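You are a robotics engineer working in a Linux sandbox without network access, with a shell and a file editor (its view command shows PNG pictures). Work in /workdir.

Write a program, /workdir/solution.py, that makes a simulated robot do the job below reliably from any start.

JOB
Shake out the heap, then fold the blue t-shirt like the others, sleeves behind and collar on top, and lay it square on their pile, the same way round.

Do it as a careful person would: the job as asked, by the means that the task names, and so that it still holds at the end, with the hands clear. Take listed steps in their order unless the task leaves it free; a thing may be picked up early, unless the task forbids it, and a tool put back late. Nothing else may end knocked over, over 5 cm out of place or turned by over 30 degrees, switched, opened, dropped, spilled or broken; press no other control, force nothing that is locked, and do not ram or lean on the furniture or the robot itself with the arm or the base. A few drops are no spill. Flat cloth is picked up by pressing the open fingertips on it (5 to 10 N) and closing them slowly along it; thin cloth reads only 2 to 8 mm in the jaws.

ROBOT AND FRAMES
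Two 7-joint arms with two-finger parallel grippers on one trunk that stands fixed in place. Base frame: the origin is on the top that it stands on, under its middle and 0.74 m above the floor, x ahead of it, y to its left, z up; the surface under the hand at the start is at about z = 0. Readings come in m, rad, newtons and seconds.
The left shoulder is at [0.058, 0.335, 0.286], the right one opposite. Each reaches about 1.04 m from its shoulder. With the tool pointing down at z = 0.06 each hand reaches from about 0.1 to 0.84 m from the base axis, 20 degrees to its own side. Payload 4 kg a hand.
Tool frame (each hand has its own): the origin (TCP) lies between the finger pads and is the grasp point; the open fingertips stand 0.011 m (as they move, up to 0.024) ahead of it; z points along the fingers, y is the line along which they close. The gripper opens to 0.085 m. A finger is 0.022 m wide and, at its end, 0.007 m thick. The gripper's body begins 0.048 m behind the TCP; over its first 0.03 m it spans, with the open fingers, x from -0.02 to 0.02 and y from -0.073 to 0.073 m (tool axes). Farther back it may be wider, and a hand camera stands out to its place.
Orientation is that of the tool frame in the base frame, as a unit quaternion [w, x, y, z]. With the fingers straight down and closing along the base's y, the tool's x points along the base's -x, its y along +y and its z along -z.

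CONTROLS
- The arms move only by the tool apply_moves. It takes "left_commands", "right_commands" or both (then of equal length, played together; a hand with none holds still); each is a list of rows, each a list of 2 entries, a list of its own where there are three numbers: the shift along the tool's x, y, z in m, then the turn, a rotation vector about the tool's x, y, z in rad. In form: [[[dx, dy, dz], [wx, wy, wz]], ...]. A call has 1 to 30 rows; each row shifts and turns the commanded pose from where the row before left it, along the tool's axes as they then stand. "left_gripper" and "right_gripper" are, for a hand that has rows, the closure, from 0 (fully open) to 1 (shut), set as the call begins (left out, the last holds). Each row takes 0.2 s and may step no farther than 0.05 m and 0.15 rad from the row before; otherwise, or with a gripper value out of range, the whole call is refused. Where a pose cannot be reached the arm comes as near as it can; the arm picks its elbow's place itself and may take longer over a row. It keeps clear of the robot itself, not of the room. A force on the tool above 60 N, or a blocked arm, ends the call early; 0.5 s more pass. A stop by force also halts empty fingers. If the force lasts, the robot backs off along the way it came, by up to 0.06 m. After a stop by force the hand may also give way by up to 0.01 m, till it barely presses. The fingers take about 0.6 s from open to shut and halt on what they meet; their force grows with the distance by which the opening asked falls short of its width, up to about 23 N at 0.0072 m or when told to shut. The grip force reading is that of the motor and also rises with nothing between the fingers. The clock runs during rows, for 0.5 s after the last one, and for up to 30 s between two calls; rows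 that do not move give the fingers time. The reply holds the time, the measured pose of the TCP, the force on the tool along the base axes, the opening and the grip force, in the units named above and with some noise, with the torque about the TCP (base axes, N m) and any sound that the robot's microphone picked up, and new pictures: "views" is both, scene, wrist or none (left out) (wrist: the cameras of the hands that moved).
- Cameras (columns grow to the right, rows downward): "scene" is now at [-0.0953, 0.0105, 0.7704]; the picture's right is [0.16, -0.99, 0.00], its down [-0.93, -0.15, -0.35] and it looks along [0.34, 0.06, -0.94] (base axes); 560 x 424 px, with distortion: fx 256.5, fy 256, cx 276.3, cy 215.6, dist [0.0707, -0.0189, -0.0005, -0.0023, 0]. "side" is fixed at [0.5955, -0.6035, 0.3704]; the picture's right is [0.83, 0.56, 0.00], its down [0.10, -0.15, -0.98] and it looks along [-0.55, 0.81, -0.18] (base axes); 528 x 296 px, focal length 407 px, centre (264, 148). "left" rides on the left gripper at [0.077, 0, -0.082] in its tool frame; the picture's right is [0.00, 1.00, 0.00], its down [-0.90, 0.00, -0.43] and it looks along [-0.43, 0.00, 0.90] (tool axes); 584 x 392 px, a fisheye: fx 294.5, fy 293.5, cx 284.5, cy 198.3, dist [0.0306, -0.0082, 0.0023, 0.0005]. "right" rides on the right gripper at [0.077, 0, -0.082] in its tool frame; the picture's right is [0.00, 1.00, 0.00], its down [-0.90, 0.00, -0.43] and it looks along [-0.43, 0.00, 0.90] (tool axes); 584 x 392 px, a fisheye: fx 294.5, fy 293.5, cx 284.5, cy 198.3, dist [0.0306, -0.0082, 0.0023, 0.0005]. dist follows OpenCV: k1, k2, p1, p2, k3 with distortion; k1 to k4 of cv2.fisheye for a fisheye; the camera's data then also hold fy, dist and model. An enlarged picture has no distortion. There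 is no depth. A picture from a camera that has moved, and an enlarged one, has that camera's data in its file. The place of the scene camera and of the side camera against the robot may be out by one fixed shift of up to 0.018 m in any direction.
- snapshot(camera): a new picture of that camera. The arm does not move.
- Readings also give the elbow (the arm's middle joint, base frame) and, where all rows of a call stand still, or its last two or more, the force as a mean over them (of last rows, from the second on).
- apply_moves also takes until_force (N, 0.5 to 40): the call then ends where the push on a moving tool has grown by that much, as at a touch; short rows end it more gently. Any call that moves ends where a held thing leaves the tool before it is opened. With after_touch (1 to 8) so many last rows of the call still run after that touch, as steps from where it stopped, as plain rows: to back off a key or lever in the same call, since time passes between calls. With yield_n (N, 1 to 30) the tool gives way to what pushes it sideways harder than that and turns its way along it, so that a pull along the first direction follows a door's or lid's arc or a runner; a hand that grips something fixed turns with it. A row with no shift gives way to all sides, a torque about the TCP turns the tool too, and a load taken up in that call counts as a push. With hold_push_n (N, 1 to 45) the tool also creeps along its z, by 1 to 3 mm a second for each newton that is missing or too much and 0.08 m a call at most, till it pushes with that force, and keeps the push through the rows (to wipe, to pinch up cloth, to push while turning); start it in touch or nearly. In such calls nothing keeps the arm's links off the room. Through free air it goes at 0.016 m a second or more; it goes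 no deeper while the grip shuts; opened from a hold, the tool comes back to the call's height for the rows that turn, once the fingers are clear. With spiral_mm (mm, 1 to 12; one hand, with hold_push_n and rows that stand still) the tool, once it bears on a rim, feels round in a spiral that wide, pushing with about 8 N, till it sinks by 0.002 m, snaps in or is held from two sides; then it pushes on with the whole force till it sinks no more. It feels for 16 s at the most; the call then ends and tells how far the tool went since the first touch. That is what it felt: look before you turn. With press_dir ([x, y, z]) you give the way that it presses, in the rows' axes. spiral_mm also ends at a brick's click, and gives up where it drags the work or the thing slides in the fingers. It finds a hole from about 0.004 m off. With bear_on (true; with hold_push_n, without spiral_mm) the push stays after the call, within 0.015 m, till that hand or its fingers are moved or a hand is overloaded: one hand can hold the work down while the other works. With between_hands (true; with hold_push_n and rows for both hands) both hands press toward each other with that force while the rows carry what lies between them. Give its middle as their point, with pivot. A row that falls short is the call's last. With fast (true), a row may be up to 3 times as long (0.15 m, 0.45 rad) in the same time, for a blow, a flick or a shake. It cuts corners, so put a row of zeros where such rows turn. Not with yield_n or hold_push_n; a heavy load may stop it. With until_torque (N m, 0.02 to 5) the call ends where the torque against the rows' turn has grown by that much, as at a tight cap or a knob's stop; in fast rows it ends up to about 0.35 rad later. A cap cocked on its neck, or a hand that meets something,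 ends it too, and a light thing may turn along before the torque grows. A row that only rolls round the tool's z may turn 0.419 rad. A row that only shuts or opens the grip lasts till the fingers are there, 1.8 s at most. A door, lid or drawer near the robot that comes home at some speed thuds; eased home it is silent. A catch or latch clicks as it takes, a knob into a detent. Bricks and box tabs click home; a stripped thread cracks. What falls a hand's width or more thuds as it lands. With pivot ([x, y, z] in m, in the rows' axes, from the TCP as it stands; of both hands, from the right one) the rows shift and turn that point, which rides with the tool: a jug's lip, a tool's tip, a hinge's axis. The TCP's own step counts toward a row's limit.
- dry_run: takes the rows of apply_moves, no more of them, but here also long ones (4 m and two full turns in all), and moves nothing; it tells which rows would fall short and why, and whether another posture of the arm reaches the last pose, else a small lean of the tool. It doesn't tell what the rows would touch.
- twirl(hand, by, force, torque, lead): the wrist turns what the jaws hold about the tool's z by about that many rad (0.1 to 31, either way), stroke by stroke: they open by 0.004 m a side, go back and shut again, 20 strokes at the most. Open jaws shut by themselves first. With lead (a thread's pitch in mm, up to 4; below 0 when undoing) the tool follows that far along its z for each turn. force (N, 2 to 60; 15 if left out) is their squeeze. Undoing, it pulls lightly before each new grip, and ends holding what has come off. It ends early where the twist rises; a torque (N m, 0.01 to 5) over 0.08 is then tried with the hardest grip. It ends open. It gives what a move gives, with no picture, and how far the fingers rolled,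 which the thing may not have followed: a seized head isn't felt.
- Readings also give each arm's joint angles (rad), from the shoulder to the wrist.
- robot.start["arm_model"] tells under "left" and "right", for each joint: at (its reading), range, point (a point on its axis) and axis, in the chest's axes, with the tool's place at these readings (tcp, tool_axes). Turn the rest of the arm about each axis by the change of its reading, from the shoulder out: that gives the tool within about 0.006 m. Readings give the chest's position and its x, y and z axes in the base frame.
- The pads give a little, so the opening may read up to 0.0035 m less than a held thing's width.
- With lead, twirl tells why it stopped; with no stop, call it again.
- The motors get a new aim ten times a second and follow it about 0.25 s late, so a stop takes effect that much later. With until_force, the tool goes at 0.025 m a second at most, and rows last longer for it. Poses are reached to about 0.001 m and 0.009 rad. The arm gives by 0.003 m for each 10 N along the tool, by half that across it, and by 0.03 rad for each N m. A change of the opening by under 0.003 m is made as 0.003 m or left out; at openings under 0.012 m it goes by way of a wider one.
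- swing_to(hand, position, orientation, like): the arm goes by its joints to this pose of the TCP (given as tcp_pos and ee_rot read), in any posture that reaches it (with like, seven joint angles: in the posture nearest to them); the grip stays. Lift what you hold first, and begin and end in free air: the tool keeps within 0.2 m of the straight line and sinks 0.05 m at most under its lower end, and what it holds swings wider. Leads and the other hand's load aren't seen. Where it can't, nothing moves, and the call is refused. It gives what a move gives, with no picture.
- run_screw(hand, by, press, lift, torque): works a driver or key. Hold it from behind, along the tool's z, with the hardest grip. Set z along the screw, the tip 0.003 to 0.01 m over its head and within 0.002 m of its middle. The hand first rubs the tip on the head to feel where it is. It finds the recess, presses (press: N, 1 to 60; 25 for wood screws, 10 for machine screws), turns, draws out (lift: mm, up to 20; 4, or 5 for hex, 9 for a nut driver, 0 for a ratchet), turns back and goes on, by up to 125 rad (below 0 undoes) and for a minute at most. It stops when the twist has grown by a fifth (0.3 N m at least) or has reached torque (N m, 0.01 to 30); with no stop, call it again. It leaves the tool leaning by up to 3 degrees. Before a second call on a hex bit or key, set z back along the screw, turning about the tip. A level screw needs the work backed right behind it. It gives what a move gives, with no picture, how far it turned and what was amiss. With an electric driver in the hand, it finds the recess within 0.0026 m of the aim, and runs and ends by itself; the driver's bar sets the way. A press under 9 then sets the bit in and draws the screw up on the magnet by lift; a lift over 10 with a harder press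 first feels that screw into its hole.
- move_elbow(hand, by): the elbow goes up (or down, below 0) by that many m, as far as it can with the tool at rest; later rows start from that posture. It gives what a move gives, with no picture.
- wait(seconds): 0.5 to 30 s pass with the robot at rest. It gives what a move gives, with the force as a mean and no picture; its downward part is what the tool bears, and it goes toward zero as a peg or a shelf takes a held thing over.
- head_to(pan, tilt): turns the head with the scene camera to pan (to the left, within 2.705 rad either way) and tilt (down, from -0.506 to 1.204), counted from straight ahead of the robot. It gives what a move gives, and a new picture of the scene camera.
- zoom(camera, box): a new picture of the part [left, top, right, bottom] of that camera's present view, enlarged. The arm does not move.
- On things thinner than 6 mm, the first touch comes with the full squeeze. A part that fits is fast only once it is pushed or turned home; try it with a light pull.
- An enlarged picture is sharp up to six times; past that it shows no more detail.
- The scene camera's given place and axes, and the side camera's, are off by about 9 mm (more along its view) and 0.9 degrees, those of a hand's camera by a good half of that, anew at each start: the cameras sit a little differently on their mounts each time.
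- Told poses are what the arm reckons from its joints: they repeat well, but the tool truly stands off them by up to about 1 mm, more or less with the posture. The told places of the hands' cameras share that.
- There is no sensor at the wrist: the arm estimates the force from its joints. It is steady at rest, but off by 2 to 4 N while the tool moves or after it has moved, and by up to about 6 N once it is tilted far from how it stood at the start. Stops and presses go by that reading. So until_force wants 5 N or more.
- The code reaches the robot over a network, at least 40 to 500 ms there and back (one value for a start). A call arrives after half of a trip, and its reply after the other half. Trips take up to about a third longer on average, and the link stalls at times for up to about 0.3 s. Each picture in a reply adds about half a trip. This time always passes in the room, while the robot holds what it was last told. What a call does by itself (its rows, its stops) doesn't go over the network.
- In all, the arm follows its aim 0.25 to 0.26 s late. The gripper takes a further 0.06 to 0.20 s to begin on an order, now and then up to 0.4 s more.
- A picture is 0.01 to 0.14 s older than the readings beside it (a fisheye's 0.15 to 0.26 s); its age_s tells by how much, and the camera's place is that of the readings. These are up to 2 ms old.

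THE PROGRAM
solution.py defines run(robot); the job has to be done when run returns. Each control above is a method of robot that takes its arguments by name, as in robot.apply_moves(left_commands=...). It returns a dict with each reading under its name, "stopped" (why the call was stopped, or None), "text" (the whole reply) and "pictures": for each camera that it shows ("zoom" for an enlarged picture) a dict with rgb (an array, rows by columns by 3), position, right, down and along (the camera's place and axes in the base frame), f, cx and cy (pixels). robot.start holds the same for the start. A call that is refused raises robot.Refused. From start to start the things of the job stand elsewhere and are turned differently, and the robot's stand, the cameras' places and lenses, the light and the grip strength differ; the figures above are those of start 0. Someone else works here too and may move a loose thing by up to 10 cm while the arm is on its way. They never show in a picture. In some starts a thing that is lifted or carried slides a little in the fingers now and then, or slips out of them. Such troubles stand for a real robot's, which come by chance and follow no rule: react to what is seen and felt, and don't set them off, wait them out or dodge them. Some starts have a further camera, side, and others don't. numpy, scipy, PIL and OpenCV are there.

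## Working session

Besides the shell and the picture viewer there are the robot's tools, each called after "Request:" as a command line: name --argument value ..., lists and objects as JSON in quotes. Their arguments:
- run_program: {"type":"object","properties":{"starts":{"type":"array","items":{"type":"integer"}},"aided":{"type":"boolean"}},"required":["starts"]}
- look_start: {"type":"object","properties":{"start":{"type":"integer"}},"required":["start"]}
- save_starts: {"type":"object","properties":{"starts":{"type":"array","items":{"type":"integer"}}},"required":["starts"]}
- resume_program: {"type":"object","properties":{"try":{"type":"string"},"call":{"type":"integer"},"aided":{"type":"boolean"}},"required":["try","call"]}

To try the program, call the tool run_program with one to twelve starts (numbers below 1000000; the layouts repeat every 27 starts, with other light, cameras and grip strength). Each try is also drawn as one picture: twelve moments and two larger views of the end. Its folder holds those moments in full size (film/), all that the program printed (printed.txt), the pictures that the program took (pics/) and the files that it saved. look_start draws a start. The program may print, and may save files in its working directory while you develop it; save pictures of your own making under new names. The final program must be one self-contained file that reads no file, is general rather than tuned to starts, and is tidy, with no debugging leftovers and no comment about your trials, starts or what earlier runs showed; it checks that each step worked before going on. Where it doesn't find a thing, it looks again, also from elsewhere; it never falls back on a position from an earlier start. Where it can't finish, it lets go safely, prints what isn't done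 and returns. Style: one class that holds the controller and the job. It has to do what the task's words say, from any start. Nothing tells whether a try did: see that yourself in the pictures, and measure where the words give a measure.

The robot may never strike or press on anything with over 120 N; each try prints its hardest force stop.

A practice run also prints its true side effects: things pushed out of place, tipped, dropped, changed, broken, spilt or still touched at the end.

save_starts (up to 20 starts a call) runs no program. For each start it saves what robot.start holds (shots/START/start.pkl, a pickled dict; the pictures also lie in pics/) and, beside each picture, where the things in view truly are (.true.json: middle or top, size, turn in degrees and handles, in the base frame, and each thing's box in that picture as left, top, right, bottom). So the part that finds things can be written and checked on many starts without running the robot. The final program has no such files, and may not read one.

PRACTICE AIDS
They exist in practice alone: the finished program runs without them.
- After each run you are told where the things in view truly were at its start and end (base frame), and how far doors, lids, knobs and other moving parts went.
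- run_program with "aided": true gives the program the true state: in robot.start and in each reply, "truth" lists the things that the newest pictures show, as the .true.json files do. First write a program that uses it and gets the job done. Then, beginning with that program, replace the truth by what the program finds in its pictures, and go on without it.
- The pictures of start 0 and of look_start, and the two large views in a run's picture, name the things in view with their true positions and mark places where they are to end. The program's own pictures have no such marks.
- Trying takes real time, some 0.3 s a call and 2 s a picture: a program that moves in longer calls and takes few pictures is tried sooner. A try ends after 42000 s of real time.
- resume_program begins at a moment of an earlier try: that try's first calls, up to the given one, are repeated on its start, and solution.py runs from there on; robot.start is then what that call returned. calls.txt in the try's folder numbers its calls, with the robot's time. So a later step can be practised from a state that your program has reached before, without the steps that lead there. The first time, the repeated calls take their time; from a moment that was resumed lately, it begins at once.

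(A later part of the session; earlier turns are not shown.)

View /tmp/a.png

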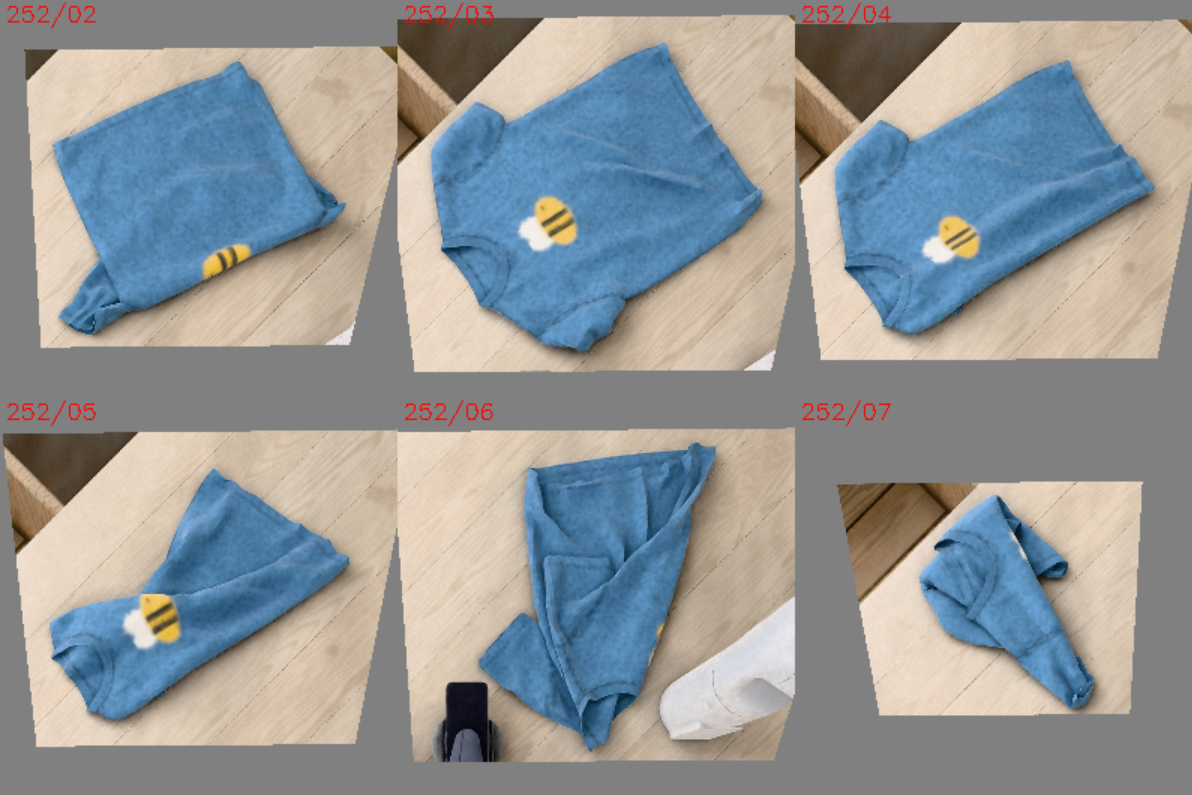

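```bash
cd /workdir/dev; wc -l src/*; cat build.sh; cat src/a_head* src/b_motion*
```

```text
  164 src/a_head.py
  310 src/b_motion.py
  330 src/c_see.py
   57 src/d_room.py
  255 src/e_cloth.py
  233 src/f_job.py
 1349 total
#!/bin/bash
cd /workdir/dev; cat src/[a-f]_*.py > /workdir/solution.py
for n in "$@"; do cat $n >> /workdir/solution.py; done
"""Shakes out a heaped blue t-shirt, folds it like those on the pile and lays it on top of them."""
import itertools
from collections import Counter
from contextlib import suppress
from types import SimpleNamespace

import cv2
import numpy as np
from scipy.ndimage import map_coordinates
from scipy.optimize import least_squares, minimize
from scipy.spatial.transform import Rotation

HANDS = ("left", "right")
SIDE = {"left": 1, "right": -1}

# The robot: link lengths, and balls (x, y, z, radius) that stand for its shape.
UPPER_ARM, FOREARM, WRIST_TO_TCP, TCP_TO_TIP, FULL_GAP = 0.4208, 0.3143, 0.3095, 0.024, 0.085
HAND_BALLS = np.array([
    [0, 0.015, 0.008, 0.014], [0, -0.015, 0.008, 0.014], [0, 0.024, -0.03, 0.018], [0, -0.024, -0.03, 0.018],
    [0, 0.036, -0.068, 0.026], [0, -0.036, -0.068, 0.026], [0, 0, -0.115, 0.042], [0.077, 0, -0.092, 0.034],
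    [0.055, 0, -0.16, 0.04], [0, 0, -0.18, 0.046], [0, 0, -0.245, 0.046], [0, 0, -0.31, 0.052]])
UPPER_ARM_BALLS = np.array([[0.32, 0, 0, 0.066], [0.24, 0, 0, 0.068], [0.16, 0.015, 0, 0.072], [0.08, 0.01, 0, 0.068],
                            [0, 0.03, 0, 0.072], [0, -0.015, 0, 0.08]])
ARM_RADII = np.r_[HAND_BALLS[:, 3], 0.045, 0.045, 0.05, 0.055, UPPER_ARM_BALLS[:, 3]]
JOINT_MARGINS = np.array([[0.12, 0.1, 0.12, 0.35, 0.15, 0.12, 0.15], [-0.12, -0.1, -0.12, -0.08, -0.15, -0.12, -0.15]]).T
STEEPEST_LEAN = 0.95
MAST_BALLS = np.array(
    [[0, 0, 0.02, 0.05], [0, 0, 0.07, 0.045], [0.055, 0, 0.095, 0.035], [-0.055, 0, 0.095, 0.035], [-0.09, 0, 0.8, 0.095]]
    + [[-0.17 * (z - 0.1), 0, z, 0.037 - 0.03 * z] for z in np.arange(0.15, 0.73, 0.05)])
PARK = {hand: np.array([0.33, 0.54 * SIDE[hand]]) for hand in HANDS}
PARK_HEIGHT, HANG_HEIGHT, FETCH_HEIGHT = 0.23, 0.47, 0.38
PASSAGE = ((0.17, 0.14), (0, 0.165))
HANDIEST = np.array([0.42, 0.04])
FRONT_VIEW = dict(pan=0.0, tilt=1.05)

# How far a waypoint lets the tool stray: in yaw, in lean and from level fingertips (rad), and from its place (m).
FREE, LOOSE, HANG, CARRY = (1.0, 0.6, 9, 0), (0.7, 0.45, 9, 0), (0.45, 0.6, 9, 0.012), (0.3, 0.45, 9, 0)
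PLACE, PINCH, FIXED, ROAM = (0.12, 0.25, 9, 0), (0.12, 0.35, 0.01, 0), (0.004, 0.004, 9, 0), (1.5, 0.6, 9, 0.025)
RAISE, THREAD, LAND, LEAVE = (0.15, 0.6, 9, 0.006), (0.25, 0.6, 9, 0.04), (0.25, 0.6, 9, 0.006), (0.2, 0.25, 9, 0.012)

# The things. A t-shirt's outline is given as (along, across), from the middle of its hem.
BASIN_HALF, BASIN_HEIGHT = np.array([0.1475, 0.1125]), 0.085
BASIN_SEARCH = (np.array([0.55, 0.0]), 0.3)
HEAP_HEIGHT, COLLAR_RISE = 0.115, 0.012
PILE_HALF, PILE_HEIGHT, PILE_EDGE_HEIGHT, PACKET_EDGE_HEIGHT = np.array([0.1145, 0.0945]), 0.04, 0.031, 0.058
HALF_OUTLINE = np.array([[0, 0.154], [0.24, 0.158], [0.25, 0.195], [0.305, 0.215], [0.38, 0.165], [0.415, 0.068], [0.43, 0.05], [0.416, 0.02]])
OUTLINE = np.vstack([HALF_OUTLINE, HALF_OUTLINE[::-1] * [1, -1]])
SHIRT_LENGTH, HEM_WIDTH = OUTLINE[:, 0].max(), 2 * OUTLINE[0, 1]
PRINT_AT = np.array([0.273, 0])
HALF_HUNG = np.array([[-0.02, 0.23], [0.04, 0.23], [0.1, 0.16], [0.31, 0.155]])
HUNG_OUTLINE = np.vstack([HALF_HUNG, HALF_HUNG[::-1] * [1, -1]])
SHIRT_AREA = cv2.contourArea(OUTLINE.astype(np.float32))
STATIONS = np.arange(0.05, 0.38, 0.02)
CELL = 0.003

# Pinching: the jaws' opening, how far inside the cloth's edge they go, and how far they sweep along it as they shut.
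HEAP_GAP, HEAP_INSET, HEAP_SWEEP = 0.04, 0.015, 0.003
HEM_GAP, HEM_INSET, HEM_SWEEP = 0.034, np.array([0.017, 0.013]), 0.011
TUCK_GAP, TUCK_INSET = 0.036, 0.016
FOLD_GAP, FOLD_INSET = 0.06, 0.034

# Shaking and laying down: the strokes, how far the cloth is dragged to smooth it, and how the fingers wipe off it.
STROKES, SLACK, DRAG, WIPE, WIPE_RISE = [(0.09, 0, -0.03), (0, 0, 0.015)] * 2, 0.009, 0.06, 0.03, 0.025
LAYING_LEAN, FOLDING_LEAN = 0.2, 0.48

# Tucking a side under: the crease's distance from the middle line, its slant, and what its rounding takes up.
CREASE, TAPER, ROUNDING, OVERSHOOT, TAUT = 0.087, 0.01, 0.005, 0.028, 0.002

# Stacking. The hands toe in to keep the hanging halves from flaring; TRAILING holds shares of the way and heights.
FOLDED_LENGTH, FOLD_TAUT, TOE_IN, CARRY_HEIGHT = 0.228, 0.003, 0.2, 0.27
TRAILING = ((0, 0.196), (0.35, 0.16), (0.6, 0.12), (0.77, 0.08), (0.9, 0.04))
TOUCH_DOWN, LET_GO = np.array([PILE_HALF[0] - 0.01, 0.006]), np.array([0.026 - PILE_HALF[0], 0])
HAND_SPACING, SKEWS = 0.158, (0, 0.14, -0.14)

# What counts as neat, how many steps are spent on it, and how many must be left for a fresh start.
EDGE_TOLERANCE, STICKING_OUT, MOST_STEPS, FRESH_START = 0.023, 0.018, 28, 12


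class Unfinished(Exception):
    """The job cannot be carried on."""


class Setback(Exception):
    """A step went wrong, so the shirt has to be looked at afresh."""


class Blocked(Setback):
    """A step cannot be done with the shirt where it lies."""


def unit(angle):
    return np.stack([np.cos(angle), np.sin(angle)], -1)


def bearing(vector):
    return np.arctan2(vector[..., 1], vector[..., 0])


def length(vector):
    return np.linalg.norm(vector, axis=-1)


def wrap(angle):
    return (angle + np.pi) % (2 * np.pi) - np.pi


def turned(points, angle):
    """Plane points turned about the origin."""
    x, y = np.moveaxis(np.asarray(points, float), -1, 0)
    return np.stack([x * np.cos(angle) - y * np.sin(angle), x * np.sin(angle) + y * np.cos(angle)], -1)


def lifted(places, height):
    return np.concatenate([places, np.full_like(places[..., :1], height)], -1)


def box(centre, angle, half, height=0.0):
    return SimpleNamespace(centre=np.array(centre, float), angle=angle, half=np.array(half, float), height=height)


def local(frame, points):
    return turned(points - frame.centre, -frame.angle)


def placed(frame, points):
    return frame.centre + turned(points, frame.angle)


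def box_distance(shape, points):
    """Distance of plane points from a rectangle, negative inside it."""
    over = np.abs(local(shape, points)) - shape.half
    return length(np.maximum(over, 0)) + np.minimum(over.max(-1), 0)


def box_corners(shape):
    return placed(shape, shape.half * [[1, 1], [-1, 1], [-1, -1], [1, -1]])


def along_edges(polygon, count):
    """So many evenly spaced points round a polygon."""
    ring = np.vstack([polygon, polygon[:1]])
    run = np.r_[0, np.cumsum(length(np.diff(ring, axis=0)))]
    at = np.linspace(0, run[-1], count, endpoint=False)
    return np.stack([np.interp(at, run, ring[:, 0]), np.interp(at, run, ring[:, 1])], -1)


def waypoint(place, height, yaw, freedom, lean=(0, 0), firmness=0):
    """A place for the fingertips. The jaws close across the yaw. The lean is the level part of the way from the fingertips
    to the wrist; the firmness tells how strictly it holds along the yaw."""
    return np.r_[place, height, yaw, lean, freedom, firmness]


class ShirtFolder:
    def __init__(self, robot):
        self.robot, self.state = robot, robot.start
        self.model = {hand: SimpleNamespace(**{key: np.array(value) for key, value in model.items()})
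                      for hand, model in robot.start["arm_model"].items() if hand in HANDS}
        self.chest = np.array(robot.start["chest position"])
        self.shoulder = {hand: self.chest + np.r_[model.point[0, :2], model.point[1, 2]] for hand, model in self.model.items()}
        columns = [[*self.shoulder[hand][:2], z, 0.05 + 0.04 * z] for hand in HANDS for z in np.linspace(0.04, 0.29, 5)]
        self.body = np.vstack([MAST_BALLS, columns])
        self.mount = {camera: np.zeros(9) for camera in ("scene",) + HANDS}
        self.view = self.table = self.basin = self.pile = self.tucked = None
        self.basin_track, self.failures, self.chance = [], Counter(), np.random.default_rng(0)

    # ---- Planning: the fingertips' way is given, the arms' postures along it are chosen ----

    def azimuth(self, hand, place):
        return bearing(np.asarray(place)[..., :2] - self.shoulder[hand][:2])

    def posture(self, hand, joints):
        """The tool's pose at these joint angles, the joints' axes, and balls that stand for the arm."""
        model = self.model[hand]
        turns = Rotation.from_rotvec(((joints - model.at)[..., None] * model.axis).reshape(-1, 3)).as_matrix()
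        frame, place = np.broadcast_to(np.eye(3), (*joints.shape[:-1], 3, 3)), self.chest
        points, hinges = [], []
        for turn, link, axis in zip(np.moveaxis(turns.reshape(*joints.shape, 3, 3), -3, 0),
                                    np.diff(model.point, axis=0, prepend=0), model.axis):
            place = place + frame @ link
            points.append(place), hinges.append(frame @ axis)
            frame = frame @ turn
        tcp, axes = place + frame @ (model.tcp - model.point[6]), frame @ model.tool_axes.T
        balls = [tcp[..., None, :] + HAND_BALLS[:, :3] @ np.swapaxes(axes, -1, -2),
                 points[5][..., None, :] + np.linspace(0.25, 1, 4)[:, None] * (points[3] - points[5])[..., None, :],
                 points[1][..., None, :] + UPPER_ARM_BALLS[:, :2] @ np.stack([(points[3] - points[1]) / UPPER_ARM, hinges[1]], -2)]
        return SimpleNamespace(joints=joints, tcp=tcp, axes=axes, points=np.stack(points, -2), hinges=np.stack(hinges, -2),
                               balls=np.concatenate(balls, -2))

    def elbow_up(self, hand, route):
        """Rough joint angles along a route, with the tool upright and the arm in front of the mast."""
        arm = route[:, :3] + (0, 0, WRIST_TO_TCP + TCP_TO_TIP) - self.shoulder[hand]
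        azimuth, radius = np.unwrap(bearing(arm)), np.maximum(length(arm[:, :2]), 0.26)
        behind = (SIDE[hand] * route[route[:, 0] < 0.1, 1].sum() < 0) & (SIDE[hand] * azimuth < -1.48)
        azimuth[behind], radius[behind] = -1.75 * SIDE[hand], 0.53
        chord = np.minimum(np.hypot(radius, arm[:, 2]), 0.68)
        pitch = np.arctan2(radius, arm[:, 2]) - np.arccos((UPPER_ARM ** 2 + chord ** 2 - FOREARM ** 2) / (2 * UPPER_ARM * chord))
        bend = np.arccos((chord ** 2 - UPPER_ARM ** 2 - FOREARM ** 2) / (2 * UPPER_ARM * FOREARM))
        spin, zero = np.sign(self.model[hand].axis[0, 2]), 0 * pitch
        return np.stack([spin * azimuth, pitch, zero, bend, zero, np.pi - pitch - bend, spin * (route[:, 3] - azimuth - np.pi)], -1)

    @staticmethod
    def overlap(balls, radii, others, other_radii):
        """How far each ball comes too near to the nearest of the others."""
        squares = (balls ** 2).sum(-1)[..., None] + (others ** 2).sum(-1)[..., None, :] - 2 * balls @ np.swapaxes(others, -1, -2)
        return np.maximum(0.012 + radii - (np.sqrt(np.abs(squares)) - other_radii).min(-1), 0) / 0.004

    @staticmethod
    def headroom(balls, things):
        """How far each ball of an arm is from the things and, unless it stands for a finger, from the table."""
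        gaps = [np.maximum(box_distance(thing, balls[..., :2]), balls[..., 2] - thing.height) for thing in things]
        return np.min(gaps + [balls[..., 2] + np.where(np.arange(len(ARM_RADII)) < 4, 1, 0.008)], 0) - ARM_RADII

    def strain(self, hand, arm, route, things):
        """What speaks against an arm's postures along a route, as residuals for each waypoint."""
        heel, jaws, down = np.moveaxis(arm.axes, -1, 0)
        slant = (route[:, 4:6] * unit(route[:, 3])).sum(-1, keepdims=True)
        pleat = -np.sqrt(1 - slant ** 2) * heel - slant * down
        limits, tilt = self.model[hand].range + JOINT_MARGINS, down + np.c_[route[:, 4:6], np.sqrt(1 - length(route[:, 4:6]) ** 2)]
        excess = np.concatenate([
            (np.abs(arm.joints - limits.mean(1)) - np.ptp(limits, axis=1) / 2) / 0.04,
            (0.6 - np.hypot(arm.joints[..., [1, 5]], np.cos(arm.joints[..., [2, 4]]))) / 0.08,
            (0.016 - self.headroom(arm.balls, things)) / 0.004, (down[..., 2:] + np.cos(STEEPEST_LEAN)) / 0.04], -1)
        return np.concatenate([
            (arm.tcp + TCP_TO_TIP * down - route[:, :3]) / (0.003 + route[:, 9:10] * (1, 1, 0.3)),
            tilt / route[:, 7:8], pleat[..., 2:] * route[:, 10:],
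            wrap(bearing(pleat) - route[:, 3])[..., None] / route[:, 6:7], jaws[..., 2:] / route[:, 8:9],
            arm.joints[..., [4, 6]] / 6, np.maximum(excess, 0),
            self.overlap(arm.balls[..., :18, :], ARM_RADII[:18], self.body[:, :3], self.body[:, 3]),
            self.overlap(arm.balls[..., :10, :], ARM_RADII[:10], arm.balls[..., 16:, :], ARM_RADII[16:])], -1)

    def draft(self, routes, onward=False, handicap=0):
        """A rough plan, with more waypoints between the given ones. Onward ones start from the arms' present postures."""
        keys = [0]
        for step in np.abs(np.diff(np.array(list(routes.values())), axis=1)).max(0):
            keys.append(keys[-1] + int(max(length(step[:3]) / 0.11, step[3] / 0.7)) + 1)
        plan = SimpleNamespace(hands=tuple(routes), keys=keys, onward=onward, handicap=handicap, routes={}, arms={})
        for hand, route in routes.items():
            route, column = np.array(route), self.shoulder[hand][:2]
            table = np.c_[route, np.minimum(length(route[:, :2] - column), 0.3), route[:, 6] == FREE[0]]
            *dense, least, free = (np.interp(np.arange(keys[-1] + 1), keys, entry) for entry in table.T)
            plan.routes[hand] = dense = np.transpose(dense)
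            dense[:, :2] += (np.maximum(least - length(dense[:, :2] - column), 0) * (free > 0))[:, None] * unit(self.azimuth(hand, dense))
            joints = self.elbow_up(hand, dense)
            if onward:
                joints[:, 1] *= np.sign(np.cos(self.joints(hand)[2]))
                joints += self.joints(hand) - joints[0]
            plan.arms[hand] = self.posture(hand, joints)
        return plan

    def refine(self, plan, things, rounds):
        """Fits a plan's joint angles to its routes by damped Gauss-Newton steps.

        The arms follow rows with the least joint motion, so swinging an elbow round under a still tool is costly here."""
        joints = np.hstack([plan.arms[hand].joints for hand in plan.hands])
        count, width = joints.shape
        parts = {hand: slice(7 * index, 7 * index + 7) for index, hand in enumerate(plan.hands)}
        idle = [self.posture(hand, self.joints(hand)).balls for hand in HANDS if hand not in parts]
        nudges, index = np.vstack([np.zeros(width), 1e-4 * np.eye(width)])[:, None], np.arange(count)

        def judge(candidate):
            arms = {hand: self.posture(hand, (candidate + nudges)[..., part]) for hand, part in parts.items()}
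            one, other = [arm.balls for arm in arms.values()] + idle
            misses = [arm.tcp + TCP_TO_TIP * arm.axes[..., 2] - plan.routes[hand][:, :3] for hand, arm in arms.items()]
            terms = np.concatenate([self.strain(hand, arm, plan.routes[hand], things) for hand, arm in arms.items()]
                                   + [(misses[0] - misses[-1]) / 0.007, self.overlap(one, ARM_RADII, other, ARM_RADII)], -1)
            stiffness = np.tile(np.eye(width) / 0.5 ** 2, (count - 1, 1, 1))
            for hand, arm in arms.items():
                points, hinges = ((entry[0, 1:] + entry[0, :-1]) / 2 for entry in (arm.points, arm.hinges))
                swing = np.linalg.svd(np.concatenate([np.cross(hinges, points), hinges], -1))[0][..., -1] / 0.04
                stiffness[:, parts[hand], parts[hand]] += swing[:, None] * swing[..., None]
            steps = np.diff(candidate, axis=0)
            pulls = np.einsum("nij,nj->ni", stiffness, steps)
            return (terms[0] ** 2).sum() + (pulls * steps).sum(), terms, stiffness, pulls

        best, damping = judge(joints), 100.0
        for _ in range(rounds):
            cost, terms, stiffness, pulls = best
            slopes = (terms[1:] - terms[0]) / 1e-4
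            normal = np.zeros((count, width, count, width))
            normal[index, :, index] = np.einsum("inm,jnm->nij", slopes, slopes) + damping * np.eye(width)
            normal[0, :, 0] += 1e9 * plan.onward * np.eye(width)
            for first, second in itertools.product((0, 1), repeat=2):
                normal[index[:-1] + first, :, index[:-1] + second] += stiffness * (-1) ** (first + second)
            gradient = np.einsum("inm,nm->ni", slopes, terms[0]) - np.diff(pulls, axis=0, prepend=0, append=0)
            step = np.linalg.solve(normal.reshape(joints.size, -1), -gradient.ravel()).reshape(joints.shape)
            step /= np.maximum(np.abs(step).max(1, keepdims=True) / 0.25, 1)
            trial = judge(joints + step)
            steps = np.diff(joints + step, axis=0)
            gain = cost - (trial[1][0] ** 2).sum() - np.einsum("ni,nij,nj", steps, stiffness, steps)
            if gain > 0:
                joints, best = joints + step, trial
            damping *= 1 / 3 if gain > 0 else 5
            if 0 < gain < 0.003 * cost and damping < 10 or damping > 1e6:
                break
        plan.cost, plan.strain, plan.terms, plan.clear = best[0], (best[1][0] ** 2).sum(-1).max(), best[1][0], True
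        for hand, part in parts.items():
            plan.arms[hand] = arm = self.posture(hand, joints[:, part])
            miss = (plan.routes[hand][:, :3] - TCP_TO_TIP * arm.axes[..., 2] - arm.tcp) * (plan.routes[hand][:, 9:10] == 0)
            arm.tcp = arm.tcp + miss
            plan.clear &= length(miss).max() < 0.02 and self.headroom(arm.balls + miss[:, None], things).min() > 0.004
        return plan

    def easiest(self, drafts, things):
        """The best of some drafts, refined. After failures, the less easy ones get their chance."""
        for plan in drafts:
            plan.handicap += 30 * self.failures.total() * self.chance.random()
        for rounds, kept in ((12, 5), (40, 2), (80, 1)):
            drafts = sorted((self.refine(plan, things, rounds) for plan in drafts), key=lambda plan: plan.cost + plan.handicap)[:kept]
        return drafts[0]

    def parked(self, hand, near=None):
        """The waypoint off to the side, with the wrist rolled as it is at the waypoint near."""
        roll = 0 if near is None else np.clip(near[3] - self.azimuth(hand, near) - np.pi, -2.6, 2.6)
        return waypoint(PARK[hand], PARK_HEIGHT, self.azimuth(hand, PARK[hand]) + np.pi + roll, FREE)

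    def drafts(self, choices, back=True, flip=np.pi):
        """Drafts from the parking places along each choice of routes, for all flips of the yaws that the wrists allow."""
        found = []
        for routes in choices:
            variants = []
            for hand, route in routes.items():
                route = np.array(route)
                roll = self.elbow_up(hand, route)[route[:, 6] < LOOSE[0], 6] * np.sign(self.model[hand].axis[0, 2])
                turns = [turn for turn in flip * np.arange(-6, 7) if np.abs(roll + turn).max() < 3.6]
                flipped = [route + turn * np.eye(route.shape[1])[3] for turn in turns or [-flip * np.round(roll.mean() / flip)]]
                variants.append([[self.parked(hand, r[0]), *r] + [self.parked(hand, r[-1])] * back for r in flipped])
            found += [self.draft(dict(zip(routes, variant))) for variant in itertools.product(*variants)]
        return found

    @staticmethod
    def with_return(plan, *stretches):
        """A plan that goes on backward through some stretches of its own, each given by two waypoints."""
        back = [index for first, last in stretches for index in range(plan.keys[first], plan.keys[last] - 1, -1)]
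        order = [*range(plan.keys[-1] + 1), *back]
        plan.keys = [position for position, index in enumerate(order) if index in plan.keys]
        plan.arms = {hand: SimpleNamespace(**{name: values[order] for name, values in vars(arm).items()})
                     for hand, arm in plan.arms.items()}
        return plan

    # ---- Moving ----

    def call(self, control, **arguments):
        try:
            reply = getattr(self.robot, control)(**arguments)
        except self.robot.Refused as refusal:
            self.state = self.robot.wait(seconds=0.5)
            raise Blocked(f"{control} was refused: {refusal}") from refusal
        if "left_tcp_pos" in reply:
            self.state = reply
        return reply

    def joints(self, hand):
        return np.array(self.state[hand + "_joint angles"])

    def pose(self, hand):
        return np.array(self.state[hand + "_tcp_pos"]), Rotation.from_quat(np.roll(self.state[hand + "_ee_rot"], -1))

    def here(self, hand):
        """The hand's present pose as a waypoint."""
        tcp, rotation = self.pose(hand)
        _, jaws, down = rotation.as_matrix().T
        usual = self.azimuth(hand, tcp) + np.pi + np.sign(self.model[hand].axis[0, 2]) * self.joints(hand)[4::2].sum()
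        tip = tcp + TCP_TO_TIP * down
        return waypoint(tip[:2], tip[2], usual + wrap(bearing(jaws) - np.pi / 2 - usual), CARRY, -down[:2])

    def rows(self, poses, step):
        """Rows from where the hands stand through poses, a list of (TCP, rotation) for each hand."""
        rows = {hand: [] for hand in poses}
        last = {hand: self.pose(hand) for hand in poses}
        for goals in zip(*poses.values()):
            moves = {hand: (goal[0] - last[hand][0], (last[hand][1].inv() * goal[1]).as_rotvec())
                     for hand, goal in zip(poses, goals)}
            count = int(max(max(length(shift) / step, length(turn) / max(3 * step, 0.1)) for shift, turn in moves.values())) + 1
            for hand, goal in zip(poses, goals):
                shift, turn = moves[hand]
                frames = last[hand][1] * Rotation.from_rotvec(np.arange(count)[:, None] / count * turn)
                rows[hand] += [[row.tolist(), (turn / count).tolist()] for row in frames.inv().apply(shift / count)]
                last[hand] = goal
        return rows

    def move(self, poses, step=0.049, gap=None, rest=0, **options):
        """Moves through poses after some rows of rest; gap sets the jaws as the move begins. A load goes in short stages."""
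        rows = self.rows(poses, step)
        rows = {hand: [[[0, 0, 0], [0, 0, 0]]] * rest + rows[hand] for hand in rows}
        if gap is not None:
            options.update({hand + "_gripper": max(1 - gap / FULL_GAP, 0) for hand in rows})
        count, loaded = len(next(iter(rows.values()))), min(self.state[hand + "_finger_gap"] for hand in rows) < 0.012
        stage = 8 if "until_force" in options else 10 if loaded else 30
        for part in np.array_split(np.arange(count), -(-count // stage)):
            reply = self.call("apply_moves", **{hand + "_commands": [rows[hand][i] for i in part] for hand in rows}, **options)
            if reply["stopped"] or "out of reach" in reply["text"]:
                break
        return reply

    def shifted(self, shifts):
        """Poses for moves of the hands, by lists of shifts from where they stand."""
        return {hand: [(self.pose(hand)[0] + shift, self.pose(hand)[1]) for shift in shifts[hand]] for hand in shifts}

    @staticmethod
    def stretch_of(plan, first, last):
        """A plan's poses from its waypoint first to its waypoint last, forward or backward, without the first."""
        sense = 1 if last > first else -1
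        span = range(plan.keys[first] + sense, plan.keys[last] + sense, sense)
        return {hand: [(arm.tcp[i], Rotation.from_matrix(arm.axes[i])) for i in span] for hand, arm in plan.arms.items()}

    def travel(self, poses, **options):
        """Moves through poses to the last one, even if something slips from the jaws or an arm lags on the way."""
        for _ in range(3):
            reply = self.move(poses, **options)
            gaps = self.nearest(poses)
            if gaps[-1] < 0.015 and not reply["stopped"]:
                return reply
            if reply["stopped"] and "left the tool" not in reply["stopped"]:
                break
            poses = {hand: poses[hand][min(gaps.argmin() + 1, len(gaps) - 1):] for hand in poses}
        raise Blocked(reply["stopped"] or "an arm fell short")

    def follow(self, plan, first, last, **options):
        return self.travel(self.stretch_of(plan, first, last), **options)

    def nearest(self, poses):
        """How far the hands are from each of some poses."""
        return np.max([length([tcp for tcp, _ in poses[hand]] - self.pose(hand)[0]) for hand in poses], 0)

    def retrace(self, plan, first, last):
        """Goes back to a plan's waypoint first, from wherever the hands stand on the way to its waypoint last."""
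        poses = self.stretch_of(plan, last, first)
        nearest = self.nearest(poses).argmin()
        self.travel({hand: poses[hand][nearest:] for hand in poses}, step=0.035)

    def withdraw(self, plan, first):
        """Takes the empty hands along the rest of a plan. If an arm sticks, they go on by their joints, stage by stage."""
        last = len(plan.keys) - 1
        try:
            self.follow(plan, first, last)
        except Blocked:
            reached = plan.keys[first] + 1 + self.nearest(self.stretch_of(plan, first, last)).argmin()
            for index, hand in itertools.product([key for key in plan.keys if key >= reached], plan.hands):
                with suppress(Blocked):
                    self.swing(hand, plan.arms[hand], index)
            self.park()

    def swing(self, hand, arm, index=0):
        """Takes an arm by its joints to one of its planned postures."""
        orientation = np.roll(Rotation.from_matrix(arm.axes[index]).as_quat(), 1)
        return self.call("swing_to", hand=hand, position=arm.tcp[index].tolist(), orientation=orientation.tolist(),
                         like=arm.joints[index].tolist())

    def set_out(self, plan, **options):
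        """Takes the parked hands to a plan's first waypoint."""
        if not plan.clear:
            raise Blocked("there is no room for the hands")
        for hand, arm in plan.arms.items():
            self.swing(hand, arm)
        return self.follow(plan, 0, 1, **options)

    def park(self):
        """Lets go, lifts the hands clear and takes them aside, if need be by way of a place in front."""
        def away():
            return sorted((hand for hand in HANDS if length(self.pose(hand)[0][:2] - PARK[hand]) > 0.03),
                          key=lambda hand: -SIDE[hand] * self.pose(hand)[0][1])

        for hand in away():
            rise = max(0.2 - self.pose(hand)[0][2], 0)
            self.move(self.shifted({hand: [(0, 0, rise)]}), gap=max(self.state[hand + "_finger_gap"], 0.03), rest=1)
        for via in (None, None, (0.15, 0.1), (0.4, 0.1), (0.4, 0.3)):
            for hand in away():
                goal = self.parked(hand, self.here(hand))
                stops = [goal] if via is None else [waypoint(np.multiply(via, (1, SIDE[hand])), 0.3, np.pi, FREE), goal]
                for stop in stops:
                    with suppress(Blocked):
                        self.swing(hand, self.posture(hand, self.elbow_up(hand, stop[None])))
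        if away():
            raise Unfinished("an arm is stuck")
```

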